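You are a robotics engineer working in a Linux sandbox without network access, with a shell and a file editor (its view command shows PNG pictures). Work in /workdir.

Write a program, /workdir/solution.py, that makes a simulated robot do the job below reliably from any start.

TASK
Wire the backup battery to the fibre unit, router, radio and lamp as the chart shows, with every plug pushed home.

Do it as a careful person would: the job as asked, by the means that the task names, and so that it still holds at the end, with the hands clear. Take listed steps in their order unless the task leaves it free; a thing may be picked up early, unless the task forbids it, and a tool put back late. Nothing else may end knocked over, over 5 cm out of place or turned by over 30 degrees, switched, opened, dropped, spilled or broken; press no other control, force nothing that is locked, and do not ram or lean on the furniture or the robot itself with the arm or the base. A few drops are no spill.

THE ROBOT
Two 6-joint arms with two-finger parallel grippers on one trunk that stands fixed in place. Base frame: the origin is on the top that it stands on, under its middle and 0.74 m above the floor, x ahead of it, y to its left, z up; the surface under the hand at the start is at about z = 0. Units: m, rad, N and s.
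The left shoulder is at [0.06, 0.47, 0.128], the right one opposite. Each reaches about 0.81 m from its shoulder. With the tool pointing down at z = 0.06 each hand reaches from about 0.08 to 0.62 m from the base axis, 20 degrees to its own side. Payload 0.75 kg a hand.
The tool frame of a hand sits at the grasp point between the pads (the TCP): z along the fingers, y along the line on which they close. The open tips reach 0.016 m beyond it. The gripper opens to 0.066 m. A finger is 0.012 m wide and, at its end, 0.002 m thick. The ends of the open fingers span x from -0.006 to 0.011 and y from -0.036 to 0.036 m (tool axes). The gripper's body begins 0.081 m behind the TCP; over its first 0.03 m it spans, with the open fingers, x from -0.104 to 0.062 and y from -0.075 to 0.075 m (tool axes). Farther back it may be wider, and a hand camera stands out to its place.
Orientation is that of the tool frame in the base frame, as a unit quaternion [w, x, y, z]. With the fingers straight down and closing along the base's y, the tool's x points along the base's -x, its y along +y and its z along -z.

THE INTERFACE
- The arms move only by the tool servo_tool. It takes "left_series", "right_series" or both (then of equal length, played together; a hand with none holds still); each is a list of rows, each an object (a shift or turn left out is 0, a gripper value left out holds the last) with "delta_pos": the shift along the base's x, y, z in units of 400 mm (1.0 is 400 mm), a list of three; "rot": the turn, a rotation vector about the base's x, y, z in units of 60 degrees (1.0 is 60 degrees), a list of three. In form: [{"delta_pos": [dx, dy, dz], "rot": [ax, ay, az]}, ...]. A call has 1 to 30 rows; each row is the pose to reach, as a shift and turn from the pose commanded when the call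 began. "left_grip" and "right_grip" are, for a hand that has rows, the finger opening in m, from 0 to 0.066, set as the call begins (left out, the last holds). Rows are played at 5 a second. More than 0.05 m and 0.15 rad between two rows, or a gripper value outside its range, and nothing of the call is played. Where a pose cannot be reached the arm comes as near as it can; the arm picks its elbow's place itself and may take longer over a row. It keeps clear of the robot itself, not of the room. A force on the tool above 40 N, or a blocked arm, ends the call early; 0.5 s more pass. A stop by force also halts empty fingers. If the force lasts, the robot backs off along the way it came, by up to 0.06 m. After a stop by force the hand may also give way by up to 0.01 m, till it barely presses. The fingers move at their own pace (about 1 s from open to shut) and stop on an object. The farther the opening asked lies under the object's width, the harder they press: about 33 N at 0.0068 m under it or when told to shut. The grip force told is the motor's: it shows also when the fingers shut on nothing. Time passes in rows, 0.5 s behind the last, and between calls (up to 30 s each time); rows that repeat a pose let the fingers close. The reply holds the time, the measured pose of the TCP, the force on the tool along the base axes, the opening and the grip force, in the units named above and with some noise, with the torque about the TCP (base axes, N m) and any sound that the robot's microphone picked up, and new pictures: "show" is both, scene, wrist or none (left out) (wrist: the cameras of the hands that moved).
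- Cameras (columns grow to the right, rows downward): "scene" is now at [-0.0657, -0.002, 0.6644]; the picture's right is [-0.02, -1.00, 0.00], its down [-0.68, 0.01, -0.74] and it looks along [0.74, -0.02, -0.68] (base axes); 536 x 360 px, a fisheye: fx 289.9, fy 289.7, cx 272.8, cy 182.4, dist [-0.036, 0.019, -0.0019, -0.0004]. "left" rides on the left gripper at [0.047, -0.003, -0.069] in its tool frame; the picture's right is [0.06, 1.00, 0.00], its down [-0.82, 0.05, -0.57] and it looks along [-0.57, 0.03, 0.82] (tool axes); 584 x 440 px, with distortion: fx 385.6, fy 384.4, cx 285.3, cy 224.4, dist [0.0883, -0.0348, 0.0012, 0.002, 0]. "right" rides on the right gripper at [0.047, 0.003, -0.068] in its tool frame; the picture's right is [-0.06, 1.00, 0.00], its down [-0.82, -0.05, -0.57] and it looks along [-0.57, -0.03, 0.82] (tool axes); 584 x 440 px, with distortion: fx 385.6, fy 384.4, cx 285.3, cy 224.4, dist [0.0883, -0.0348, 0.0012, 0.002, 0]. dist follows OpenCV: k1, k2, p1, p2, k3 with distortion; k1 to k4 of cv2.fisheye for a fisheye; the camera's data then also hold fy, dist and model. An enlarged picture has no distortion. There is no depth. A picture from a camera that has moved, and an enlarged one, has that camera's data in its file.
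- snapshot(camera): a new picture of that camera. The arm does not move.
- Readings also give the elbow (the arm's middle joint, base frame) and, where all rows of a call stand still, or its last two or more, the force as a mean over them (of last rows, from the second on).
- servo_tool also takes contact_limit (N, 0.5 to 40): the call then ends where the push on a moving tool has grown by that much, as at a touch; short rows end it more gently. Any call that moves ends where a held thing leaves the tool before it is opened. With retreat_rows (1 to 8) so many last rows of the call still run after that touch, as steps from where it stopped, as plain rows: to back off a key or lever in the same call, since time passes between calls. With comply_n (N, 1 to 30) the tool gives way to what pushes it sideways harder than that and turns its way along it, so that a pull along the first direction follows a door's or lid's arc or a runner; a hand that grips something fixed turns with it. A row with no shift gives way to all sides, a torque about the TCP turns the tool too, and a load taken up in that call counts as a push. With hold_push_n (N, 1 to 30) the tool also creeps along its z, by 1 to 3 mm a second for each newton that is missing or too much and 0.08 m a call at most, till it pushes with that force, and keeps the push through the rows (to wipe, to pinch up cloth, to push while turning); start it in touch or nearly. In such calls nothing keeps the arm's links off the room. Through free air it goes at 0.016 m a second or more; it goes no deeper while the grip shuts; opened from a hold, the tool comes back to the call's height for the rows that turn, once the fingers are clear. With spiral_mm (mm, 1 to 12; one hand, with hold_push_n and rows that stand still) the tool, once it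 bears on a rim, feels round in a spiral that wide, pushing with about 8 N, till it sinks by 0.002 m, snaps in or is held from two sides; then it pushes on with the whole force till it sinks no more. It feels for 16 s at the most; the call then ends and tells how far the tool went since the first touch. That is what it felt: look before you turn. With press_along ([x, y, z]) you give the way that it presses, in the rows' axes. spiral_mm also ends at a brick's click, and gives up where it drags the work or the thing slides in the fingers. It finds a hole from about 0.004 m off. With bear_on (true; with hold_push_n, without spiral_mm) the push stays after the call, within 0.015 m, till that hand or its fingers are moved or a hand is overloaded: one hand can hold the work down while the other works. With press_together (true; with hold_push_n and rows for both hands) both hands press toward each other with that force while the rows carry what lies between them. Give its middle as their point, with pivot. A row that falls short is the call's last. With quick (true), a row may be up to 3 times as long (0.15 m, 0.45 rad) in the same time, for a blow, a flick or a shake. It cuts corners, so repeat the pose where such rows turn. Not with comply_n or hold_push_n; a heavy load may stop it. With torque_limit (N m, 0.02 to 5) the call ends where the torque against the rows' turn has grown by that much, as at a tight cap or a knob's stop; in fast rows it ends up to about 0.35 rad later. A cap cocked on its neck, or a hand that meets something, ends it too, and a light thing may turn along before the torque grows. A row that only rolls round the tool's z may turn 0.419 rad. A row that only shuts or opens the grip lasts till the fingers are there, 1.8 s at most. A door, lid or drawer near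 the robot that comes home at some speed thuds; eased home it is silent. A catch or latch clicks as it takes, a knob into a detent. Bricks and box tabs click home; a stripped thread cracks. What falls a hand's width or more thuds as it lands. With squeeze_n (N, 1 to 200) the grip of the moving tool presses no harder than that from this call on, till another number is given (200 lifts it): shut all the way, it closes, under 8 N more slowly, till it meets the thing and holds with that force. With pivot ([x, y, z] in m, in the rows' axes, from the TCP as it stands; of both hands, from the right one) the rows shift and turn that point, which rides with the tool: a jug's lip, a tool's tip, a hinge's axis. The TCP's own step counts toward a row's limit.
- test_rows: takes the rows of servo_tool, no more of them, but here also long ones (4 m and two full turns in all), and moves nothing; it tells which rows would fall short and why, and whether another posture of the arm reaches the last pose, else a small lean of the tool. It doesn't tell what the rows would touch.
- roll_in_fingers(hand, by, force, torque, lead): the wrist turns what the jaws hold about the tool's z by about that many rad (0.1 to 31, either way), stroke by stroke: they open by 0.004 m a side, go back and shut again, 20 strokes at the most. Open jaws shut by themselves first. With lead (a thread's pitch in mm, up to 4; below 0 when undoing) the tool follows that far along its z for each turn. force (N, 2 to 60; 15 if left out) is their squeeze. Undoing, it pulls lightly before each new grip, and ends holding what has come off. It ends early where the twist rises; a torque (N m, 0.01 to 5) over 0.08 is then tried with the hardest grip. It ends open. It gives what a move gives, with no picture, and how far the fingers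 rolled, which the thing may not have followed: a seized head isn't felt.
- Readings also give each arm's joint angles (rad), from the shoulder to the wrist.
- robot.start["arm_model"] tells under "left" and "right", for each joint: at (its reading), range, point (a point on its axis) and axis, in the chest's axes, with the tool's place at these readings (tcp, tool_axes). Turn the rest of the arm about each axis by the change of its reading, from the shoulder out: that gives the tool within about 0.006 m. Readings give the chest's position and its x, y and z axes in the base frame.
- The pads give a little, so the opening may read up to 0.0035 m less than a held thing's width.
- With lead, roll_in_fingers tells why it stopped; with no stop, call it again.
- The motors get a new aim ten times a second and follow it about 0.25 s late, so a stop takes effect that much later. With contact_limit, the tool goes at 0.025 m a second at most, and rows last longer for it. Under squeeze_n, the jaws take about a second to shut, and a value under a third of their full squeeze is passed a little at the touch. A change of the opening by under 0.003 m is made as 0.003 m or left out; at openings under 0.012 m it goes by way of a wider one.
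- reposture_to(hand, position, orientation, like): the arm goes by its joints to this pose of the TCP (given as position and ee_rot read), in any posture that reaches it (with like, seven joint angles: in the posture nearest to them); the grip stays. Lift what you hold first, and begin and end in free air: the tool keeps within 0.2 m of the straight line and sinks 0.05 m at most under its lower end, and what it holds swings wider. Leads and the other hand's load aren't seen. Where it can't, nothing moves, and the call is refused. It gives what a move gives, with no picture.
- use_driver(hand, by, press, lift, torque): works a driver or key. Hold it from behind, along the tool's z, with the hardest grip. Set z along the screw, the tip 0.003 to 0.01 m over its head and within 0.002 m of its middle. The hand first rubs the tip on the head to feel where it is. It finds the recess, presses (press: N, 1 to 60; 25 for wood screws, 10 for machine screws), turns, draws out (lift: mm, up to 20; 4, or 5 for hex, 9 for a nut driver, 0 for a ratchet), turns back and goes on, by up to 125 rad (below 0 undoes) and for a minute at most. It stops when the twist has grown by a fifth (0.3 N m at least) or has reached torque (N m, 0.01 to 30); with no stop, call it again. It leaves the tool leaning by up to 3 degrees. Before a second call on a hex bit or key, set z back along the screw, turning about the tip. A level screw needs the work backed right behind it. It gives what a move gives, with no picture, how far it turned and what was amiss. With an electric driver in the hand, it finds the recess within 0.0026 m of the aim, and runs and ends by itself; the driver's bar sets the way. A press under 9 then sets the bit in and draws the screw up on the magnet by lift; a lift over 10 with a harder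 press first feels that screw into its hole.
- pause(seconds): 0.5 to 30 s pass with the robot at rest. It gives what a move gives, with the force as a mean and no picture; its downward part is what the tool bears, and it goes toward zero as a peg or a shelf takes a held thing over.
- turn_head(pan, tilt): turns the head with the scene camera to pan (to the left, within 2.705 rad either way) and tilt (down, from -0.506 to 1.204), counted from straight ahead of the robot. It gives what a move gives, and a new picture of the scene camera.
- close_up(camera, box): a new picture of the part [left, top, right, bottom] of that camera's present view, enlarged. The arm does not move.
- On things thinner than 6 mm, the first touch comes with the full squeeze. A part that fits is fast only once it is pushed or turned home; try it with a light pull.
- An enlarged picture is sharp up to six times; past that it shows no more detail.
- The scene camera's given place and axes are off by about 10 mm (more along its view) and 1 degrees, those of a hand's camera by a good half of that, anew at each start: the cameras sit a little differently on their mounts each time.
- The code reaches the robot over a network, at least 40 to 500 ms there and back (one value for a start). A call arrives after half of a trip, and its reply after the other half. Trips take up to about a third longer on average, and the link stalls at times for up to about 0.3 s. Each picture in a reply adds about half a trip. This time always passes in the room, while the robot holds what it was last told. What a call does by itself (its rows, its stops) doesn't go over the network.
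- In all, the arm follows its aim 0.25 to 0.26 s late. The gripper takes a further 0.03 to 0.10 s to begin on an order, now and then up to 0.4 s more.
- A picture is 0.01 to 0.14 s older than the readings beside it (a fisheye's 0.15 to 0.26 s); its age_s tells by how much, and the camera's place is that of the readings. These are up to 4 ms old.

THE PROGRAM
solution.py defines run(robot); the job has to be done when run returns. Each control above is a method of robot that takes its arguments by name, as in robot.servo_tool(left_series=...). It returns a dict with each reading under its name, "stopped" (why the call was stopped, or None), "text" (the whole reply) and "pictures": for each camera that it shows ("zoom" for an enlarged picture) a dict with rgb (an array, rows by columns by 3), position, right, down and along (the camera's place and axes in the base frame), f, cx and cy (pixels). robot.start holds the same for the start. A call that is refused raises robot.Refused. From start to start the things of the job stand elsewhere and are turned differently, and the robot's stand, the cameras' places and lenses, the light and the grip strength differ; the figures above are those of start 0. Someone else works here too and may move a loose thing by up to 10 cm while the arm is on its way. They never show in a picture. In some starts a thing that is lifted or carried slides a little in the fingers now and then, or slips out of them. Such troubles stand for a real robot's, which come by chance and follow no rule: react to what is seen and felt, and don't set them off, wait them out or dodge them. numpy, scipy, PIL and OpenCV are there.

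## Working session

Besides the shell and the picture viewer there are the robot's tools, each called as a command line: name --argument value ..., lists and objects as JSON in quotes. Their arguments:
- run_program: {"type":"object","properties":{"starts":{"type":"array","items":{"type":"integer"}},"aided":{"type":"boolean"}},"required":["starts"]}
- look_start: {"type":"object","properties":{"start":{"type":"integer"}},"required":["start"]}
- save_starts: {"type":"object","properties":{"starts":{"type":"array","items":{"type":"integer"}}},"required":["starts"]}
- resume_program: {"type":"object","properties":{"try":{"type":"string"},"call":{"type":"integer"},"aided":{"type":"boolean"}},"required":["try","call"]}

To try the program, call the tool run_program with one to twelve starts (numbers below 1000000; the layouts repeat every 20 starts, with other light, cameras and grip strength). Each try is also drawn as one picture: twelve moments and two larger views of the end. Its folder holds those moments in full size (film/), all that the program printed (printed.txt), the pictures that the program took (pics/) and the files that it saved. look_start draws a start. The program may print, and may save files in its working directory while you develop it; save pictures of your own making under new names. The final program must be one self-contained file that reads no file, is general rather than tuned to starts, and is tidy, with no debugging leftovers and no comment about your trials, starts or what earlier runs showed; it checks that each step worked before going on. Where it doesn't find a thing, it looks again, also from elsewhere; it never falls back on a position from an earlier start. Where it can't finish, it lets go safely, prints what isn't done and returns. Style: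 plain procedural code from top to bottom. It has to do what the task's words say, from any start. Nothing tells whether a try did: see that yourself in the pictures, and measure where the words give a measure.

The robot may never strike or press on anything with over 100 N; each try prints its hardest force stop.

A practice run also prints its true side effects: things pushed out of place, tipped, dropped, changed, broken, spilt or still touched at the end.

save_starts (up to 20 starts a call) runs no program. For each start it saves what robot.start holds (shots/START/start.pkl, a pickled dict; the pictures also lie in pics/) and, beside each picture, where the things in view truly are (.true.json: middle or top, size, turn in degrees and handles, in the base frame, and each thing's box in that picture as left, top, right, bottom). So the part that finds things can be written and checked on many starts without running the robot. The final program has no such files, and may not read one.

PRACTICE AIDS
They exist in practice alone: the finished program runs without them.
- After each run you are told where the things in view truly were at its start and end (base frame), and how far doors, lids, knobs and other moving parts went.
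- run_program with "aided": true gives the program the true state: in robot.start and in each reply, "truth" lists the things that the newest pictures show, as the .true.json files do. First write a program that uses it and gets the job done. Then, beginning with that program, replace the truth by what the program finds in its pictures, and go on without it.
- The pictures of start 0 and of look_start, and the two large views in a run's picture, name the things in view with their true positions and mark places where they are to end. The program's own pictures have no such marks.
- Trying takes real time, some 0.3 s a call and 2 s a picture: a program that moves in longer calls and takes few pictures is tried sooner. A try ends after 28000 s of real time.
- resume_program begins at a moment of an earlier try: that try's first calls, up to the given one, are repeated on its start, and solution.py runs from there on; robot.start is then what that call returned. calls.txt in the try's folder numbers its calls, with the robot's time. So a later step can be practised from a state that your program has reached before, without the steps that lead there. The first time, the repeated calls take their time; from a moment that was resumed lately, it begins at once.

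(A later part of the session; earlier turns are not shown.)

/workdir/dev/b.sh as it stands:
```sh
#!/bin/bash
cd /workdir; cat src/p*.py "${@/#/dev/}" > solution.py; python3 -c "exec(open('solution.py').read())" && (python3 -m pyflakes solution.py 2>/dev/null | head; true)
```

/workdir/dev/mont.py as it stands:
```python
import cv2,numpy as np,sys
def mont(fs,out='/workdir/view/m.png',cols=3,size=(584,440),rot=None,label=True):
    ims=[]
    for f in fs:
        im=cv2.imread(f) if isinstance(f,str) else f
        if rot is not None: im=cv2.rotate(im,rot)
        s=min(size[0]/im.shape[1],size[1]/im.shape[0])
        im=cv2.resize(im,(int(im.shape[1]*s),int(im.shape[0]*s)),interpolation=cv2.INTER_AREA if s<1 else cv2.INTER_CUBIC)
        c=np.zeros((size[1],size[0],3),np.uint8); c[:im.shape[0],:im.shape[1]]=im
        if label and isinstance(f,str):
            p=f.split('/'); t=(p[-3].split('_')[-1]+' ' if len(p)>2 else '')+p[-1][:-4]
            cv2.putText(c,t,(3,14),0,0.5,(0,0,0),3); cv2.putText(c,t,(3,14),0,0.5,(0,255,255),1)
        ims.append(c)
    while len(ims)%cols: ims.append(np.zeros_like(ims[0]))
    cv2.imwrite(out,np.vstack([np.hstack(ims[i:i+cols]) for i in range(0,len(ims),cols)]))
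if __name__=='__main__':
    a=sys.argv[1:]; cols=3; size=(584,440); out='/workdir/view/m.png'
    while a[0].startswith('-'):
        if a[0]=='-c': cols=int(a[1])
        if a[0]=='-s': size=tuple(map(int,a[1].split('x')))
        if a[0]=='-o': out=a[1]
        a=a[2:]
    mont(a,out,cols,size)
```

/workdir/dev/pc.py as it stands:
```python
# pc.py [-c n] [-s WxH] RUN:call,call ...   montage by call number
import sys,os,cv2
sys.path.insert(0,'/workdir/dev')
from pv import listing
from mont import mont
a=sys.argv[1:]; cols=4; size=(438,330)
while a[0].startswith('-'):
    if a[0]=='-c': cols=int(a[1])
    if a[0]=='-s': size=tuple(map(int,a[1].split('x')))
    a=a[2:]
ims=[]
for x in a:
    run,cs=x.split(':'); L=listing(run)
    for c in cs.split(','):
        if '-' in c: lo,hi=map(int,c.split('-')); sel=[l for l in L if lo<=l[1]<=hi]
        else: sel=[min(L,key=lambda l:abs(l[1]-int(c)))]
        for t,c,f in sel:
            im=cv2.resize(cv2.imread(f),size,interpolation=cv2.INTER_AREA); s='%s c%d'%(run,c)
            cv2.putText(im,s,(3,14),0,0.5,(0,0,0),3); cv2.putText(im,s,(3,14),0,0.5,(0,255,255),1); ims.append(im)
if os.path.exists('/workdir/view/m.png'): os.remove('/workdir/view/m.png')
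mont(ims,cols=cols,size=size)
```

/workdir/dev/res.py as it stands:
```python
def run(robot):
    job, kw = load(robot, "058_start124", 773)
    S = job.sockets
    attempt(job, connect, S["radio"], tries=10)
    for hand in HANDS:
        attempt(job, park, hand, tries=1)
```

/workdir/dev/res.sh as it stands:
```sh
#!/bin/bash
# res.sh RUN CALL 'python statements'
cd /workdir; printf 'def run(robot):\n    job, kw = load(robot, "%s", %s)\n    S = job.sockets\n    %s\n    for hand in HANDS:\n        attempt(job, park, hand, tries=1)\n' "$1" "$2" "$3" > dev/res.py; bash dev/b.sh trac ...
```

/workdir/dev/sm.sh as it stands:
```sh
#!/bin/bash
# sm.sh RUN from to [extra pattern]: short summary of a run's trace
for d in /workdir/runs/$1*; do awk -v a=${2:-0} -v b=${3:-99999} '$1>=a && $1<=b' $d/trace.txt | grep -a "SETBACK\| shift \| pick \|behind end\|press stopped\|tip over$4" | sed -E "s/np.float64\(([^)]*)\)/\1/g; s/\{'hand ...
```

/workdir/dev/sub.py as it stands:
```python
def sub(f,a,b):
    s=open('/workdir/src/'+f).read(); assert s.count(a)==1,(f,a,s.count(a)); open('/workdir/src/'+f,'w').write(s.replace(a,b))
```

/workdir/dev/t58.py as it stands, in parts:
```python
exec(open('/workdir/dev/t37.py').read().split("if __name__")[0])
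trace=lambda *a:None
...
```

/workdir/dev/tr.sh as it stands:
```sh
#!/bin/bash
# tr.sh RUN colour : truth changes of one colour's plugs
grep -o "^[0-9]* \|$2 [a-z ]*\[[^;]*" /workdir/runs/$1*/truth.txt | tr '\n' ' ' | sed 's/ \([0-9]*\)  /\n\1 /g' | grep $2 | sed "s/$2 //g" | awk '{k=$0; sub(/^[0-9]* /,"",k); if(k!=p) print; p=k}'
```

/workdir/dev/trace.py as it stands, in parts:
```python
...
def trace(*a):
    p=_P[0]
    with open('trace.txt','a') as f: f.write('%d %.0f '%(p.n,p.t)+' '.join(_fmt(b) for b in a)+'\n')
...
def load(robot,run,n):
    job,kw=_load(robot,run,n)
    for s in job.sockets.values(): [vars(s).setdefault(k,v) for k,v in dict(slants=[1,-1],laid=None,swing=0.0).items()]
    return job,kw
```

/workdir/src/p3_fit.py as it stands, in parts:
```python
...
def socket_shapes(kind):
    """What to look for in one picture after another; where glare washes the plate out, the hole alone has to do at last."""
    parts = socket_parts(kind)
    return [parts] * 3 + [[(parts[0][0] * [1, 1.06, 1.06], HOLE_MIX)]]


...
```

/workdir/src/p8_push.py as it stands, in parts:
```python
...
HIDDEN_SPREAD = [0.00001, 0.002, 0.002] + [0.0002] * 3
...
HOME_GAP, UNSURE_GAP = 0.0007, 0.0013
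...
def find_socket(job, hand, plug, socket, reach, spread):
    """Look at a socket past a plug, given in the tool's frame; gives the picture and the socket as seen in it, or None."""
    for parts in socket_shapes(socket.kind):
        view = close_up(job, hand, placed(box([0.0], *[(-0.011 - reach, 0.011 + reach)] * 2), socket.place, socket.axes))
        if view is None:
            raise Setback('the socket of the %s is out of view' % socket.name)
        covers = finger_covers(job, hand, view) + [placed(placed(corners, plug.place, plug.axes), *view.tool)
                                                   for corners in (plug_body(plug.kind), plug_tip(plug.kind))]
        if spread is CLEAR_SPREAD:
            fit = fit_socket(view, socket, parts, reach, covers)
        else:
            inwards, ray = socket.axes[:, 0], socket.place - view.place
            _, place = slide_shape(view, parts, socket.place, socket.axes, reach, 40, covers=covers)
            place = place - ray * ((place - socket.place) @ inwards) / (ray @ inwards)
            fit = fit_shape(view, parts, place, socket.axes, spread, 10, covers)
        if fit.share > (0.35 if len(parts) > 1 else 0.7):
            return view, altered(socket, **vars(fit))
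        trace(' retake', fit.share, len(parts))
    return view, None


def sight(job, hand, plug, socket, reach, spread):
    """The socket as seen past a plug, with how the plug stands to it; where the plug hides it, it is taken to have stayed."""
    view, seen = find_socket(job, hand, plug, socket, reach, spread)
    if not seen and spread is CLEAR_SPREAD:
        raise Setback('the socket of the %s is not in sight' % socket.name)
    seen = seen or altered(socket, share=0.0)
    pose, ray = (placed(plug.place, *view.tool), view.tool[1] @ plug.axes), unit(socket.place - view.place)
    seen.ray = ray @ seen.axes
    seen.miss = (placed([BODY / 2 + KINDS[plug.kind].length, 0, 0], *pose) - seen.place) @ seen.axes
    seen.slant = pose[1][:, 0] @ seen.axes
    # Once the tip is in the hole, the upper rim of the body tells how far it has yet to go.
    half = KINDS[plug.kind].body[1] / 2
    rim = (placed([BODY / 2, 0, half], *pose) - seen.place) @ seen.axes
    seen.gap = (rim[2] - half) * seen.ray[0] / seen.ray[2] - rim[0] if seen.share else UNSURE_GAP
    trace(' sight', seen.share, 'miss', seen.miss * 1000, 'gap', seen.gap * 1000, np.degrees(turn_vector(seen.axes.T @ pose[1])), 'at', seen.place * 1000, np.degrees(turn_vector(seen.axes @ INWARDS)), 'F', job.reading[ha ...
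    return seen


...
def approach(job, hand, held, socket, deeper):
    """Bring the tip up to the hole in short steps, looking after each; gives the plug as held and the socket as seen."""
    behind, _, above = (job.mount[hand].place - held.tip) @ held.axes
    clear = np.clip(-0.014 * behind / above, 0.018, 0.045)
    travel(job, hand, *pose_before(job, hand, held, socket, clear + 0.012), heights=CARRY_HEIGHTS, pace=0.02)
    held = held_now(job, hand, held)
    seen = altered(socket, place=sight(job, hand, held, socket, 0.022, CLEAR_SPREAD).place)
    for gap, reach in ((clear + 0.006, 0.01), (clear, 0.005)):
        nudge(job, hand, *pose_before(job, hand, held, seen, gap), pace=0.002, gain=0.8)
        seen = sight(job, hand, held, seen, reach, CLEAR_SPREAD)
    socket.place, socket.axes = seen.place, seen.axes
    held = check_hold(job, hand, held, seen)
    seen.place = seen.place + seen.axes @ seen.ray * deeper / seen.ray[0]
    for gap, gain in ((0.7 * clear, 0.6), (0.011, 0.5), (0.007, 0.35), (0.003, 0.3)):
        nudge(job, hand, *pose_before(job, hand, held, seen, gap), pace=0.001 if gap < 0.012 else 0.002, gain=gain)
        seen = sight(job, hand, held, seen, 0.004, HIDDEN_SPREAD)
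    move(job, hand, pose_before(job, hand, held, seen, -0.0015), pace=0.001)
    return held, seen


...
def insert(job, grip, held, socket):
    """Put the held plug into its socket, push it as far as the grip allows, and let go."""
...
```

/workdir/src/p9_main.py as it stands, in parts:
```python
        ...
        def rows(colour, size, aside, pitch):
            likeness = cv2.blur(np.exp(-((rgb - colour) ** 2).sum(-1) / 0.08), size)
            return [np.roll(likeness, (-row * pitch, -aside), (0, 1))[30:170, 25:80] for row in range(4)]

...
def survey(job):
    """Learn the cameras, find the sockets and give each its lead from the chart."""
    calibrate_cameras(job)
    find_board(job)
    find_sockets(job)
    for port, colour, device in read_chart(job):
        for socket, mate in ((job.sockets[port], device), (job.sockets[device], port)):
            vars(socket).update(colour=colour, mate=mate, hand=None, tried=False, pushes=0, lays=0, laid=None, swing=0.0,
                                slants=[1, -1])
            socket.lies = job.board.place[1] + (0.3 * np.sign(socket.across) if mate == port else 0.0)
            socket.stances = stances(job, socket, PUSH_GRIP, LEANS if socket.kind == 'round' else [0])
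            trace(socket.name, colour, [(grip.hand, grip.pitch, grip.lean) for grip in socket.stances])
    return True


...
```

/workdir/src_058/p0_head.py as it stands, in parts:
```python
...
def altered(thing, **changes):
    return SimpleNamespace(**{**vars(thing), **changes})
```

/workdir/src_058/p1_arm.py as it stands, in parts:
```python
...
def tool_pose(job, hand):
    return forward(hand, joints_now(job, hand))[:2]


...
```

```bash
cd /workdir && bash dev/sm.sh 061_start124 568 2000 "\|inspect\|retake"
```

```text
775 inspect radio l f180 p18 r0 0.528 [17.2 -2.896 -4.689] [-0.014 3.854 -0.416]
778 inspect radio l f180 p18 r0 0.462 [-1.714 1.67 6.351] [0.698 14.2 5.6]
783 shift [0.423 0.281 0.017] 149.4 to [0.378 0.188 0.005] -130 l f0 p0 r0
787 pick white small l f0 p0 r0 [0.406 0.280 0.004] 147.8 0.000 [0 0] [0 0] 
808 pick white small l f180 p26 r-8 [0.373 0.203 -0.001] -86.98 -0.005 [39 0] [6 0] SWEEP 0.002
852 inspect radio l f180 p18 r0 0.976 [4.002 0.420 2.337] [0.008 1.364 0.663]
```

```bash
cd /workdir && cat > dev/bright.py <<'EOF'

_camera_of = camera_of
def camera_of(job, hand, picture):
    picture = dict(picture)
    if tool_pose(job, hand)[0][0] < 0.40 and tool_pose(job, hand)[0][2] > 0.035:
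        picture['rgb'] = np.clip(picture['rgb'] * 1.3, 0, 255).astype(np.uint8)
    return _camera_of(job, hand, picture)
EOF
bash dev/res.sh 058_start128 491 'attempt(job, connect, S["fibre unit"], tries=10)' bright.py
```

```text
(no output)
```

resume_program --try "058_start128" --call 491 --aided true

```text
start 128: the program ran to its end; ended at 895 s after 98 calls; force stops 0; side effects: none; picture: runs/062_start128/film.png
truly, at the start (base frame, m): yellow lead middle [0.359, -0.054, 0.003]; yellow round plug middle [0.369, 0.192, 0.006], turned -2.0 degrees; yellow round plug middle [0.35, -0.299, 0.006], turned 178.0 degrees; blue lead middle [0.409, -0.092, 0.003]; blue round plug middle [0.426, 0.153, 0.006], turned -4.0 degrees; blue round plug middle [0.392, -0.337, 0.006], turned 176.0 degrees; white lead middle [0.488, -0.021, 0.003]; white flat plug middle [0.534, -0.261, 0.005], turned -168.0 degrees; white small flat plug middle [0.434, 0.216, 0.005], turned 8.0 degrees; orange lead middle [0.497, 0.161, 0.003]; orange flat plug middle [0.422, -0.06, 0.005], turned 155.0 degrees; orange round plug middle [0.489, 0.401, 0.006], turned 9.0 degrees
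truly, at the end (base frame, m): yellow lead middle [0.434, -0.167, 0.018]; yellow round plug middle [0.33, -0.045, 0.042], turned 88.0 degrees; yellow round plug middle [0.329, -0.32, 0.043], turned 89.0 degrees; blue lead middle [0.455, -0.086, 0.024]; blue round plug middle [0.329, 0.005, 0.042], turned 93.0 degrees; white lead middle [0.486, -0.021, 0.003]; white flat plug middle [0.504, -0.26, 0.005], turned 175.0 degrees; white small flat plug middle [0.434, 0.216, 0.005], turned 9.0 degrees; orange lead middle [0.5, 0.159, 0.003]; orange flat plug middle [0.426, -0.06, 0.006], turned 145.0 degrees; orange round plug middle [0.489, 0.401, 0.006], turned 9.0 degrees
```

```bash
cd /workdir && bash dev/sm.sh 062_start128 400 2000 "\|inspect\| sight\|drive" | head -70; grep -ac retake runs/062_start128/trace.txt
```

```text
499 pick yellow round r f180 p18 r0 [0.431 -0.332 0.006] 126.5 -0.005 [0 0] [0 0] 
513  sight 0.991 miss [-32.61 0.506 -1.532] gap 45.85 [-0.022 -2.116 1.169] at [312.5 -324.1 37.93] [-0.212 -1.871 2.781] F [
518  sight 0.970 miss [-26.78 0.611 1.784] gap 32.89 [0.070 0.440 0.067] at [314.6 -323.8 38.81] [-0.212 -1.869 2.782] F [10.
523  sight 0.955 miss [-20.72 -1.268 0.306] gap 29.37 [-0.427 0.397 -0.410] at [314.8 -323.5 38.82] [-0.212 -1.864 2.786] F [
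529  sight 0.945 miss [-14.12 1.254 -3.072] gap 28.84 [0.374 -0.582 0.219] at [314.7 -323.2 39.21] [-0.212 -1.863 2.786] F [-
534  sight 0.933 miss [-12.37 0.862 1.65] gap 19.03 [0.055 0.362 0.354] at [314.7 -322.6 38.72] [-0.212 -1.864 2.786] F [7.6 
539  sight 0.942 miss [-7.511 -0.474 0.907] gap 15.35 [-0.298 0.405 -0.052] at [314.7 -322.6 39] [-0.212 -1.864 2.786] F [9.4
544  sight 0.920 miss [-4.18 -0.333 1.451] gap 11.35 [-0.358 0.279 -0.157] at [314.7 -322.5 39.03] [-0.212 -1.864 2.786] F [9
550  sight 0.934 miss [-0.205 0.280 1.062] gap 7.525 [-0.126 1.627 -0.531] at [314.7 -322.3 38.88] [-0.212 -1.864 2.786] F [9
550 drive 2 [0.000 0.000] False slid 0.801
553  sight 0.481 miss [2.623 0.271 5.666] gap -0.93 [-0.009 0.039 -0.893] at [314.9 -322.1 34.31] [-0.213 -1.864 2.786] F [14
553 drive 5 [-0.653 -2.238] True slid 0.257
559  sight 0.000 miss [15.63 -0.039 -1.818] gap 1.3 [-0.080 -4.757 -1.016] at [322.3 -321.8 40.22] [-0.213 -1.864 2.786] F [1
559 drive 8 [-0.653 -2.238] True slid -3.51
565  sight 0.000 miss [11.8 -0.274 0.657] gap 1.3 [-0.151 -1.437 -1.603] at [320.1 -321.8 38.33] [-0.213 -1.864 2.786] F [32.
565 drive 11 [-1.27 0.578] True slid -1.435
571  sight 0.000 miss [12.94 -0.784 -0.252] gap 1.3 [-0.210 -1.129 -1.715] at [320.8 -321.8 39.01] [-0.213 -1.864 2.786] F [3
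571 drive 14 [-1.861 1.431] True slid 0.957
577  sight 0.000 miss [12.78 -0.894 2.143] gap 1.3 [0.214 -0.096 -0.852] at [320.6 -321.8 38.75] [-0.213 -1.864 2.786] F [29.
577 drive 17 [-1.945 2.102] True slid 12.97
583 inspect fibre unit r f180 p18 r0 0.883 [7.242 -0.716 1.086] [-0.009 1.192 -0.91]
584  sight 0.597 miss [7.242 0.064 3.343] gap -2.703 [-0.010 1.192 -0.91] at [314.8 -322.7 36.56] [-0.212 -1.864 2.786] F [-4
40
```

```bash
cd /workdir && cat > /tmp/e2.py <<'EOF'
import sys; sys.path.insert(0,'/workdir/dev')
from sub import sub
sub('p8_push.py', """    for parts in socket_shapes(socket.kind):
        view""", """    shapes = socket_shapes(socket.kind)
    for parts in shapes[-1:] if socket.washed_out and spread is HIDDEN_SPREAD else shapes:
        view""")
sub('p8_push.py', "            return view, altered(socket, **vars(fit))\n", "            return view, altered(socket, washed_out=len(parts) == 1, **vars(fit))\n")
sub('p8_push.py', "    socket.place, socket.axes = seen.place, seen.axes\n", "    socket.place, socket.axes, socket.washed_out = seen.place, seen.axes, seen.washed_out\n")
sub('p9_main.py', "                                slants=[1, -1])", "                                slants=[1, -1], washed_out=False)")
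EOF
python3 /tmp/e2.py && sed -i "s/swing=0.0).items/swing=0.0,washed_out=False).items/" dev/trace.py && bash dev/res.sh 058_start128 491 'attempt(job, connect, S["fibre unit"], tries=10)' bright.py
```

```text
(no output)
```

resume_program --try "058_start128" --call 491 --aided true

```text
start 128: the program ran to its end; ended at 959 s after 114 calls; force stops 2, the hardest at 40 N; side effects: none; picture: runs/063_start128/film.png
truly, at the start (base frame, m): yellow lead middle [0.359, -0.054, 0.003]; yellow round plug middle [0.369, 0.192, 0.006], turned -2.0 degrees; yellow round plug middle [0.35, -0.299, 0.006], turned 178.0 degrees; blue lead middle [0.409, -0.092, 0.003]; blue round plug middle [0.426, 0.153, 0.006], turned -4.0 degrees; blue round plug middle [0.392, -0.337, 0.006], turned 176.0 degrees; white lead middle [0.488, -0.021, 0.003]; white flat plug middle [0.534, -0.261, 0.005], turned -168.0 degrees; white small flat plug middle [0.434, 0.216, 0.005], turned 8.0 degrees; orange lead middle [0.497, 0.161, 0.003]; orange flat plug middle [0.422, -0.06, 0.005], turned 155.0 degrees; orange round plug middle [0.489, 0.401, 0.006], turned 9.0 degrees
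truly, at the end (base frame, m): yellow lead middle [0.436, -0.168, 0.015]; yellow round plug middle [0.334, -0.32, 0.041], turned 90.0 degrees; blue lead middle [0.455, -0.086, 0.024]; blue round plug middle [0.329, 0.005, 0.042], turned 93.0 degrees; white lead middle [0.486, -0.021, 0.003]; white flat plug middle [0.504, -0.26, 0.005], turned 175.0 degrees; white small flat plug middle [0.434, 0.216, 0.005], turned 9.0 degrees; orange lead middle [0.5, 0.159, 0.003]; orange flat plug middle [0.426, -0.06, 0.006], turned 145.0 degrees; orange round plug middle [0.489, 0.401, 0.006], turned 9.0 degrees
Setback: the fingers missed the collar of the yellow plug
```

```bash
cd /workdir && bash dev/sm.sh 063_start128 520 2000 "\|inspect\| sight\|drive" | cut -c1-90 | head -70; bash dev/b.sh trace.py
```

```text
523  sight 0.952 miss [-22.42 0.347 0.212] gap 31.24 [-0.164 0.266 0.246] at [315.2 -323.3
526  sight 0.941 miss [-14.28 1.072 -0.523] gap 24.41 [0.297 -0.036 -0.070] at [315.1 -322
528  sight 0.946 miss [-10.98 -0.098 0.062] gap 20.16 [-0.061 0.084 -0.268] at [315.1 -322
530  sight 0.943 miss [-6.573 0.362 0.217] gap 15.55 [-0.068 0.053 -0.026] at [315.1 -322.
532  sight 0.939 miss [-2.824 -0.243 0.746] gap 11.08 [-0.071 0.080 -0.025] at [315.1 -322
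535  sight 0.912 miss [-0.129 0.224 1.077] gap 7.938 [-0.128 0.260 -0.088] at [315.1 -322 
535 drive 2 [0.000 0.000] False slid 0.144
538  sight 0.000 miss [2.888 0.050 1.089] gap 1.3 [-0.24 -0.807 -0.099] at [315.1 -322 39.
538 drive 5 [-0.320 -1.446] True slid -0.296
541  sight 0.000 miss [10.05 -0.461 -1.217] gap 1.3 [-0.315 -7.126 -0.543] at [316.5 -322 
541 drive 8 [-0.432 -0.967] True slid -4.134
544  sight 0.000 miss [7.938 -0.875 -0.391] gap 1.3 [-0.305 -3.821 -1.472] at [315 -322 39
544 drive 11 [-0.211 3.246] True slid -3.103
547  sight 0.000 miss [2.733 -0.853 1.943] gap 1.3 [-0.033 4.488 -1.325] at [314.5 -322.1 
547 drive 14 [-0.036 5] True slid 7.613
553 inspect fibre unit r f180 p18 r0 0.823 [4.003 -0.170 0.539] [-0.022 2.804 -0.919]
554  sight 0.000 miss [4.003 -0.170 0.539] gap 1.3 [-0.022 2.804 -0.919] at [315.2 -323.3 
560 SETBACK the fingers missed the collar of the yellow plug
566 inspect fibre unit r f180 p18 r0 0.805 [3.687 -0.032 0.970] [0.053 -6.654 -0.904]
567  sight 0.000 miss [3.687 -0.032 0.970] gap 1.3 [0.053 -6.654 -0.904] at [315.2 -323.3 
576 press stopped 14 : the force on the tool passed its limit 
576  behind end [10.19 1.489 -0.780] [-4.3 -1.9 -2.7]
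582 inspect fibre unit r f180 p18 r0 0.874 [3.083 -0.180 1.098] [-0.007 0.815 -0.924]
583  sight 0.000 miss [3.083 -0.180 1.098] gap 1.3 [-0.007 0.815 -0.924] at [315.2 -323.3 
593 press stopped 17 : the force on the tool passed its limit 
593  behind end [10.43 1.536 0.857] [-3.2 -0.5 -0.6]
599 inspect fibre unit r f180 p18 r0 0.755 [3.385 0.077 0.685] [-0.038 -3.643 1.198]
600  sight 0.000 miss [3.385 0.077 0.685] gap 1.3 [-0.038 -3.643 1.198] at [315.2 -323.3 3
```

```bash
cd /workdir && awk '$1>=547' runs/063_start128/trace.txt | grep -a "behind" | cut -c1-120; bash dev/tr.sh 063_start128 yellow | tail -22 | cut -c1-150; ls runs/063_start128/film; python3 dev/pc.py -c 4 -s 400x300 063_start128:547,553,566,599
```

```text
560 886 behind 0.000 [-0.086 -0.058 1.187]
573 907 behind 0.007 [0.6345 -0.4419 0.037]
573 907  behind 6 [9.622 -0.5422 -5.281] [0.000 0.000] [10.3 4.8 0.2]
574 909  behind 10 [9.885 1.146 -1.833] [0.4555 1.901] [22.9 5.8 -8.5]
575 911  behind 14 [10.09 1.257 -0.95] [-0.5073 2.561] [28 5.7 -10.6]
576 912  behind end [10.19 1.489 -0.7803] [-4.3 -1.9 -2.7]
589 933 behind 0.006 [0.53 -0.4405 0.1879]
589 933  behind 6 [9.33 0.039 0.9511] [0.000 0.000] [8.3 3.6 -0.1]
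590 935  behind 10 [9.558 0.4764 0.8478] [-0.033 -0.3424] [20 5.2 0.3]
591 937  behind 14 [9.789 1.05 0.6169] [-0.4331 -0.6476] [31.2 5.6 -0.1]
592 938  behind 17 [10.32 1.47 0.7563] [-1.315 -0.8697] [32.3 4.2 0.6]
593 940  behind end [10.43 1.536 0.8578] [-3.2 -0.5 -0.6]
545 round [0.33, -0.045, 0.042] y88 t91 h17 round [0.334, -0.321, 0.044] y89 t85 h17
549 round [0.33, -0.045, 0.042] y88 t91 h17 round [0.334, -0.321, 0.044] y89 t86 h16
556 round [0.33, -0.045, 0.042] y88 t91 h17 round [0.334, -0.321, 0.041] y87 t92 h15
557 round [0.33, -0.045, 0.042] y89 t91 h17 round [0.334, -0.321, 0.041] y87 t92 h15
560 round [0.33, -0.045, 0.042] y89 t91 h17 round [0.334, -0.321, 0.04] y87 t97 h19
561 round [0.33, -0.045, 0.042] y89 t91 h17 round [0.334, -0.321, 0.04] y87 t96 h19
562 round [0.33, -0.045, 0.042] y89 t91 h17 round [0.334, -0.321, 0.04] y87 t95 h18
569 round [0.33, -0.045, 0.042] y89 t91 h17 round [0.334, -0.321, 0.04] y87 t96 h18
570 round [0.33, -0.045, 0.042] y89 t91 h17 round [0.334, -0.321, 0.04] y87 t96 h19
572 round [0.33, -0.045, 0.042] y89 t91 h17 round [0.334, -0.321, 0.04] y88 t95 h18
573 round [0.33, -0.045, 0.042] y89 t91 h17 round [0.334, -0.321, 0.041] y87 t94 h17
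574 round [0.33, -0.045, 0.042] y89 t91 h17 round [0.334, -0.322, 0.043] y85 t88 h15
575 round [0.33, -0.045, 0.042] y89 t91 h17 round [0.334, -0.322, 0.043] y84 t87 h15
578 round [0.33, -0.045, 0.042] y89 t91 h17 round [0.334, -0.321, 0.043] y89 t88 h15
585 round [0.33, -0.045, 0.042] y89 t91 h17 round [0.334, -0.321, 0.041] y87 t93 h16
589 round [0.33, -0.045, 0.042] y89 t91 h17 round [0.334, -0.32, 0.041] y88 t93 h16
590 round [0.33, -0.045, 0.042] y89 t91 h17 round [0.334, -0.321, 0.041] y87 t93 h16
591 round [0.33, -0.045, 0.042] y90 t91 h17 round [0.334, -0.321, 0.041] y86 t94 h17
592 round [0.33, -0.045, 0.042] y90 t91 h17 round [0.334, -0.322, 0.041] y84 t94 h17
594 round [0.33, -0.045, 0.042] y90 t91 h17 round [0.334, -0.322, 0.041] y85 t93 h17
595 round [0.33, -0.045, 0.042] y90 t91 h17 round [0.334, -0.32, 0.041] y90 t93 h16
605 round [0.33, -0.045, 0.042] y90 t91 h17 round [0.334, -0.32, 0.041] y90 t93 h16 
00_800s.png
01_800s.png
02_842s.png
03_842s.png
04_842s.png
05_887s.png
06_887s.png
07_935s.png
08_935s.png
09_935s.png
10_959s.png
11_959s.png
```

View /workdir/view/m.png

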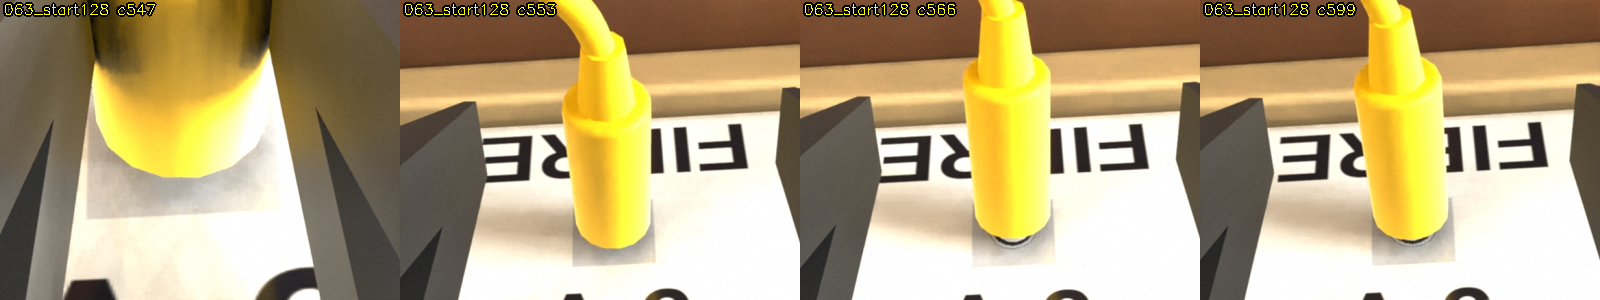

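```bash
cd /workdir && cat > /tmp/e3.py <<'EOF'
import sys; sys.path.insert(0,'/workdir/dev')
from sub import sub
sub('p8_push.py', """    shapes = socket_shapes(socket.kind)
    for parts in shapes[-1:] if socket.washed_out and spread is HIDDEN_SPREAD else shapes:
        view""", """    for parts in socket_shapes(socket.kind):
        view""")
sub('p8_push.py', "            return view, altered(socket, washed_out=len(parts) == 1, **vars(fit))\n", "            return view, altered(socket, **vars(fit))\n")
sub('p8_push.py', "    socket.place, socket.axes, socket.washed_out = seen.place, seen.axes, seen.washed_out\n", "    socket.place, socket.axes = seen.place, seen.axes\n")
sub('p9_main.py', "                                slants=[1, -1], washed_out=False)", "                                slants=[1, -1])")
EOF
python3 /tmp/e3.py; cat > dev/t60.py <<'EOF'
import glob,re,sys
for run in sorted(sum([glob.glob('/workdir/runs/%s_start*'%p) for p in sys.argv[1:]],[])):
    cur=None; rows={}; pend=False; last=None
    for l in open(run+'/trace.txt',errors='ignore'):
        w=l.split()
        if w[2:4]==['==','connect']: cur=' '.join(w[4:-1])
        if w[2]=='inspect': pend=True
        if w[2]=='sight' and pend:
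            pend=False; rows.setdefault(cur,[]).append('%.1f'%float(w[w.index('gap')+1]))
        if w[2:4]==['behind','end']: rows.setdefault(cur,[]).append('B')
        if w[2]=='SETBACK' and 'collar' in l: rows.setdefault(cur,[]).append('miss')
    print(run[-12:],' | '.join('%s: %s'%(k,' '.join(v)) for k,v in rows.items() if 'B' in v or 'miss' in v))
EOF
python3 dev/t60.py 053 058
```

```text
053_start100 
053_start101 
053_start102 USB A: 2.0 B 0.6 0.3 | USB B: 4.5 miss 5.3 B -0.0 0.9
053_start103 USB A: 1.2 miss 2.2 B 0.2 1.1 B -0.1 -0.9
053_start104 lamp: 4.1 B 0.4 0.5 0.5 0.4 0.5
053_start105 router: 0.1 1.9 B 0.1 0.1 | USB B: 1.2 B -0.2 0.6 0.6
053_start106 
053_start107 
053_start108 
053_start109 
058_start120 
058_start121 
058_start122 USB B: 5.3 42.7 3.9 B 3.3 miss 4.3 B 0.7 0.9 1.0
058_start123 
058_start124 
058_start125 USB B: 2.8 B 0.9 1.3 B 0.4 0.4 0.4
058_start126 USB A: 3.8 B 0.3 0.8
058_start127 radio: -0.4 1.8 B -0.3 -0.4
058_start128 
058_start129 
```

```bash
cd /workdir && cat > /tmp/e4.py <<'EOF'
import sys; sys.path.insert(0,'/workdir/dev')
from sub import sub
sub('p8_push.py', """    seen.gap = (rim[2] - half) * seen.ray[0] / seen.ray[2] - rim[0] if seen.share else UNSURE_GAP
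""", """    seen.gap = (rim[2] - half) * seen.ray[0] / seen.ray[2] - rim[0] if seen.share else max(UNSURE_GAP, -rim[0] - 0.003)
""")
EOF
python3 /tmp/e4.py; bash dev/b.sh trace.py
```

```text
(no output)
```

run_program --starts '[140,141,142,143,144,145,146,147,148,149]' --aided true

```text
start 140: the program ran to its end; ended at 1138 s after 801 calls; force stops 2, the hardest at 40 N; side effects: none; picture: runs/064_start140/film.png
truly, at the start (base frame, m): yellow lead middle [0.447, -0.094, 0.003]; yellow round plug middle [0.478, 0.148, 0.006], turned 7.0 degrees; yellow round plug middle [0.386, -0.333, 0.006], turned 170.0 degrees; blue lead middle [0.4, -0.004, 0.004]; blue round plug middle [0.407, 0.242, 0.006], turned 3.0 degrees; blue round plug middle [0.424, -0.248, 0.006], turned -162.0 degrees; white lead middle [0.516, -0.017, 0.003]; white flat plug middle [0.485, -0.26, 0.005], turned 173.0 degrees; white small flat plug middle [0.548, 0.226, 0.005], turned -7.0 degrees; orange lead middle [0.457, 0.096, 0.003]; orange flat plug middle [0.377, -0.128, 0.005], turned 148.0 degrees
truly, at the end (base frame, m): yellow lead middle [0.426, -0.203, 0.017]; yellow round plug middle [0.329, -0.37, 0.042], turned 90.0 degrees; blue lead middle [0.452, -0.12, 0.018]; blue round plug middle [0.33, -0.046, 0.042], turned 87.0 degrees; white lead middle [0.449, 0.074, 0.021]; white flat plug middle [0.33, 0.006, 0.043], turned 92.0 degrees; white small flat plug middle [0.331, 0.181, 0.042], turned 92.0 degrees; orange lead middle [0.428, 0.164, 0.017]; orange flat plug middle [0.33, 0.054, 0.042], turned 88.0 degrees; orange round plug middle [0.329, 0.325, 0.042], turned 90.0 degrees
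All eight plugs are home.

start 141: the program ran to its end; ended at 1439 s after 779 calls; force stops 2, the hardest at 40 N; side effects: none; picture: runs/064_start141/film.png
truly, at the start (base frame, m): yellow lead middle [0.362, 0.115, 0.003]; yellow round plug middle [0.373, 0.361, 0.006], turned -2.0 degrees; yellow round plug middle [0.352, -0.13, 0.006], turned 178.0 degrees; blue lead middle [0.425, 0.135, 0.003]; blue round plug middle [0.458, 0.378, 0.006], turned -8.0 degrees; blue round plug middle [0.391, -0.108, 0.006], turned 172.0 degrees; white lead middle [0.482, 0.179, 0.003]; white flat plug middle [0.423, -0.055, 0.005], turned 164.0 degrees; white small flat plug middle [0.516, 0.419, 0.005], turned -9.0 degrees; orange lead middle [0.442, -0.064, 0.004]; orange flat plug middle [0.477, -0.303, 0.005], turned -179.0 degrees; orange round plug middle [0.367, 0.168, 0.006], turned 20.0 degrees
truly, at the end (base frame, m): yellow lead middle [0.433, -0.164, 0.017]; blue lead middle [0.446, -0.056, 0.017]; white lead middle [0.449, 0.124, 0.017]; orange lead middle [0.44, 0.228, 0.021]; orange round plug middle [0.329, 0.375, 0.042], turned 90.0 degrees
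Setback: no loose orange plug is in sight
All eight plugs are home.

start 142: the program ran to its end; ended at 1545 s after 920 calls; force stops 1, the hardest at 40 N; side effects: none; picture: runs/064_start142/film.png
truly, at the start (base frame, m): yellow lead middle [0.389, -0.006, 0.003]; yellow round plug middle [0.445, 0.232, 0.006], turned -14.0 degrees; yellow round plug middle [0.351, -0.249, 0.006], turned 171.0 degrees; blue lead middle [0.4, 0.02, 0.004]; blue round plug middle [0.356, 0.257, 0.006], turned 7.0 degrees; blue round plug middle [0.385, -0.208, 0.006], turned 152.0 degrees; white lead middle [0.56, -0.055, 0.003]; white flat plug middle [0.547, -0.301, 0.005], turned 177.0 degrees; white small flat plug middle [0.573, 0.189, 0.005], turned -3.0 degrees; orange lead middle [0.471, -0.139, 0.003]; orange flat plug middle [0.496, -0.379, 0.005], turned 180.0 degrees; orange round plug middle [0.478, 0.097, 0.006], turned -14.0 degrees
truly, at the end (base frame, m): yellow lead middle [0.436, -0.267, 0.017]; yellow round plug middle [0.329, -0.42, 0.042], turned 90.0 degrees; blue lead middle [0.444, -0.156, 0.017]; blue round plug middle [0.329, -0.095, 0.042], turned 90.0 degrees; white lead middle [0.452, 0.029, 0.019]; white flat plug middle [0.33, -0.046, 0.043], turned 86.0 degrees; white small flat plug middle [0.331, 0.131, 0.042], turned 93.0 degrees; orange lead middle [0.43, 0.116, 0.019]; orange round plug middle [0.329, 0.275, 0.042], turned 90.0 degrees
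Setback: the fingers missed the collar of the white plug
Setback: the orange plug sits badly in the fingers
Setback: the fingers missed the collar of the orange plug
Setback: the fingers missed the collar of the orange plug
Setback: the fingers missed the collar of the white plug
All eight plugs are home.

start 143: the program ran to its end; ended at 1146 s after 783 calls; force stops 2, the hardest at 40 N; side effects: none; picture: runs/064_start143/film.png
truly, at the start (base frame, m): yellow lead middle [0.427, -0.039, 0.003]; yellow round plug middle [0.381, 0.201, 0.006], turned 11.0 degrees; yellow round plug middle [0.477, -0.28, 0.007], turned -169.0 degrees; blue lead middle [0.526, 0.119, 0.003]; blue round plug middle [0.504, -0.125, 0.006], turned 172.0 degrees; white lead middle [0.49, -0.087, 0.002]; white flat plug middle [0.428, -0.321, 0.005], turned 163.0 degrees; white small flat plug middle [0.576, 0.135, 0.005], turned -22.0 degrees; orange lead middle [0.448, 0.103, 0.003]; orange flat plug middle [0.468, -0.141, 0.005], turned -175.0 degrees; orange round plug middle [0.427, 0.348, 0.006], turned 5.0 degrees
truly, at the end (base frame, m): yellow lead middle [0.44, -0.173, 0.017]; yellow round plug middle [0.329, -0.045, 0.042], turned 90.0 degrees; blue lead middle [0.452, -0.075, 0.018]; blue round plug middle [0.329, 0.005, 0.042], turned 90.0 degrees; blue round plug middle [0.329, -0.175, 0.042], turned 90.0 degrees; white lead middle [0.453, 0.139, 0.018]; white small flat plug middle [0.331, 0.231, 0.042], turned 93.0 degrees; orange lead middle [0.439, 0.225, 0.021]; orange flat plug middle [0.33, 0.105, 0.042], turned -90.0 degrees; orange round plug middle [0.329, 0.375, 0.042], turned -90.0 degrees
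Setback: the fingers missed the collar of the white plug
All eight plugs are home.

start 144: the program ran to its end; ended at 1169 s after 785 calls; force stops 0; side effects: none; picture: runs/064_start144/film.png
truly, at the start (base frame, m): yellow lead middle [0.344, 0.04, 0.004]; yellow round plug middle [0.351, 0.283, 0.006], turned -8.0 degrees; yellow round plug middle [0.315, -0.199, 0.006], turned 165.0 degrees; blue lead middle [0.494, 0.003, 0.003]; blue round plug middle [0.578, 0.229, 0.006], turned -31.0 degrees; blue round plug middle [0.458, -0.24, 0.006], turned 174.0 degrees; white lead middle [0.538, 0.033, 0.003]; white flat plug middle [0.523, -0.201, 0.005], turned 165.0 degrees; white small flat plug middle [0.531, 0.268, 0.005], turned -13.0 degrees; orange lead middle [0.336, 0.113, 0.003]; orange flat plug middle [0.378, -0.128, 0.006], turned -160.0 degrees; orange round plug middle [0.324, 0.356, 0.006], turned -4.0 degrees
truly, at the end (base frame, m): yellow lead middle [0.387, -0.218, 0.02]; yellow round plug middle [0.279, -0.095, 0.042], turned 89.0 degrees; yellow round plug middle [0.279, -0.37, 0.042], turned 90.0 degrees; blue lead middle [0.401, -0.143, 0.016]; blue round plug middle [0.279, -0.045, 0.042], turned 90.0 degrees; white lead middle [0.398, 0.07, 0.02]; white flat plug middle [0.281, 0.006, 0.043], turned 94.0 degrees; white small flat plug middle [0.281, 0.181, 0.042], turned 93.0 degrees; orange lead middle [0.377, 0.166, 0.017]; orange flat plug middle [0.28, 0.055, 0.042], turned 91.0 degrees; orange round plug middle [0.279, 0.325, 0.042], turned 90.0 degrees
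Setback: the blue plug cannot be taken this way
All eight plugs are home.

start 145: the program ran to its end; ended at 2130 s after 1216 calls; force stops 2, the hardest at 40 N; side effects: none; picture: runs/064_start145/film.png
truly, at the start (base frame, m): yellow lead middle [0.406, -0.082, 0.003]; yellow round plug middle [0.427, 0.163, 0.006], turned -6.0 degrees; yellow round plug middle [0.379, -0.325, 0.006], turned 175.0 degrees; blue lead middle [0.394, -0.098, 0.003]; blue round plug middle [0.44, -0.325, 0.006], turned 173.0 degrees; white lead middle [0.485, 0.011, 0.003]; white flat plug middle [0.498, -0.235, 0.005], turned -177.0 degrees; white small flat plug middle [0.471, 0.254, 0.005], turned 3.0 degrees; orange lead middle [0.36, 0.006, 0.003]; orange flat plug middle [0.332, -0.239, 0.005], turned 176.0 degrees; orange round plug middle [0.361, 0.251, 0.006], turned 10.0 degrees
truly, at the end (base frame, m): yellow lead middle [0.456, -0.123, 0.016]; yellow round plug middle [0.429, -0.126, 0.008], turned -156.0 degrees; blue lead middle [0.441, -0.144, 0.02]; white lead middle [0.448, 0.018, 0.019]; orange lead middle [0.439, 0.131, 0.019]; orange round plug middle [0.329, 0.275, 0.042], turned -90.0 degrees
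Setback: no loose yellow plug is in sight
Setback: the orange plug cannot be taken this way
Setback: no loose yellow plug is in sight
Setback: no loose yellow plug is in sight
Setback: no loose yellow plug is in sight
Setback: no loose yellow plug is in sight
Not done: the leads to the fibre unit

start 146: the program ran to its end; ended at 1217 s after 856 calls; force stops 2, the hardest at 40 N; side effects: none; picture: runs/064_start146/film.png
truly, at the start (base frame, m): yellow lead middle [0.392, -0.022, 0.003]; yellow round plug middle [0.417, 0.223, 0.007], turned -1.0 degrees; yellow round plug middle [0.364, -0.267, 0.006], turned 174.0 degrees; blue lead middle [0.468, -0.048, 0.003]; blue round plug middle [0.494, 0.196, 0.006], turned -6.0 degrees; blue round plug middle [0.442, -0.292, 0.006], turned 174.0 degrees; white lead middle [0.55, 0.086, 0.003]; white flat plug middle [0.565, -0.159, 0.005], turned -176.0 degrees; white small flat plug middle [0.535, 0.33, 0.005], turned 4.0 degrees; orange lead middle [0.414, 0.138, 0.003]; orange flat plug middle [0.444, -0.105, 0.005], turned -173.0 degrees; orange round plug middle [0.384, 0.382, 0.006], turned 7.0 degrees
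truly, at the end (base frame, m): yellow lead middle [0.436, -0.168, 0.017]; yellow round plug middle [0.329, -0.045, 0.042], turned 89.0 degrees; yellow round plug middle [0.329, -0.32, 0.042], turned 90.0 degrees; blue lead middle [0.454, -0.089, 0.019]; blue round plug middle [0.33, 0.004, 0.042], turned 88.0 degrees; blue round plug middle [0.33, -0.175, 0.042], turned 92.0 degrees; white lead middle [0.45, 0.124, 0.019]; white flat plug middle [0.33, 0.054, 0.042], turned 89.0 degrees; orange lead middle [0.441, 0.228, 0.021]; orange flat plug middle [0.33, 0.105, 0.042], turned 91.0 degrees; orange round plug middle [0.329, 0.375, 0.042], turned 90.0 degrees
Setback: the yellow plug is no longer where it was
All eight plugs are home.

start 147: the program ran to its end; ended at 1227 s after 714 calls; force stops 0; side effects: none; picture: runs/064_start147/film.png
truly, at the start (base frame, m): yellow lead middle [0.418, -0.036, 0.003]; yellow round plug middle [0.376, 0.206, 0.006], turned 13.0 degrees; yellow round plug middle [0.455, -0.279, 0.006], turned -171.0 degrees; blue lead middle [0.478, 0.002, 0.003]; blue round plug middle [0.387, 0.231, 0.006], turned 31.0 degrees; blue round plug middle [0.54, -0.235, 0.006], turned -166.0 degrees; white lead middle [0.562, 0.078, 0.003]; white flat plug middle [0.559, -0.167, 0.005], turned 179.0 degrees; white small flat plug middle [0.566, 0.322, 0.005], turned -1.0 degrees; orange lead middle [0.452, 0.184, 0.003]; orange flat plug middle [0.496, -0.058, 0.006], turned -169.0 degrees; orange round plug middle [0.405, 0.425, 0.006], turned 11.0 degrees
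truly, at the end (base frame, m): yellow lead middle [0.436, -0.167, 0.018]; yellow round plug middle [0.329, -0.045, 0.042], turned 89.0 degrees; blue lead middle [0.452, -0.079, 0.019]; blue round plug middle [0.33, 0.005, 0.042], turned 90.0 degrees; white lead middle [0.451, 0.125, 0.019]; white small flat plug middle [0.331, 0.231, 0.042], turned 92.0 degrees; orange lead middle [0.43, 0.215, 0.018]; orange round plug middle [0.329, 0.375, 0.042], turned 90.0 degrees
All eight plugs are home.

start 148: the program ran to its end; ended at 1030 s after 703 calls; force stops 2, the hardest at 40 N; side effects: none; picture: runs/064_start148/film.png
truly, at the start (base frame, m): yellow lead middle [0.359, -0.054, 0.003]; yellow round plug middle [0.369, 0.192, 0.006], turned -2.0 degrees; yellow round plug middle [0.35, -0.3, 0.006], turned 178.0 degrees; blue lead middle [0.409, -0.092, 0.003]; blue round plug middle [0.426, 0.153, 0.006], turned -4.0 degrees; blue round plug middle [0.392, -0.337, 0.006], turned 176.0 degrees; white lead middle [0.488, -0.021, 0.003]; white flat plug middle [0.534, -0.261, 0.005], turned -168.0 degrees; white small flat plug middle [0.435, 0.216, 0.005], turned 8.0 degrees; orange lead middle [0.497, 0.161, 0.003]; orange flat plug middle [0.422, -0.06, 0.005], turned 155.0 degrees; orange round plug middle [0.489, 0.401, 0.006], turned 9.0 degrees
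truly, at the end (base frame, m): yellow lead middle [0.433, -0.167, 0.017]; blue lead middle [0.453, -0.075, 0.019]; white lead middle [0.447, 0.146, 0.019]; orange lead middle [0.441, 0.229, 0.022]; orange round plug middle [0.329, 0.375, 0.042], turned 90.0 degrees
Setback: the yellow plug cannot be taken this way
All eight plugs are home.

start 149: the program ran to its end; ended at 1380 s after 721 calls; force stops 1, the hardest at 40 N; side effects: none; picture: runs/064_start149/film.png
truly, at the start (base frame, m): yellow lead middle [0.358, -0.08, 0.003]; yellow round plug middle [0.368, 0.166, 0.006], turned -2.0 degrees; yellow round plug middle [0.348, -0.325, 0.006], turned 178.0 degrees; blue lead middle [0.393, 0.135, 0.003]; blue round plug middle [0.433, 0.377, 0.006], turned -9.0 degrees; blue round plug middle [0.35, -0.107, 0.006], turned 168.0 degrees; white lead middle [0.463, 0.078, 0.003]; white flat plug middle [0.574, -0.139, 0.005], turned -151.0 degrees; white small flat plug middle [0.393, 0.305, 0.006], turned 13.0 degrees; orange lead middle [0.464, -0.026, 0.003]; orange flat plug middle [0.493, -0.27, 0.005], turned -174.0 degrees; orange round plug middle [0.43, 0.217, 0.006], turned 12.0 degrees
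truly, at the end (base frame, m): yellow lead middle [0.434, -0.167, 0.017]; blue lead middle [0.446, -0.055, 0.02]; white lead middle [0.452, 0.13, 0.019]; orange lead middle [0.441, 0.229, 0.021]; orange round plug middle [0.329, 0.375, 0.042], turned 90.0 degrees
Setback: the fingers missed the blue plug
All eight plugs are home.
```

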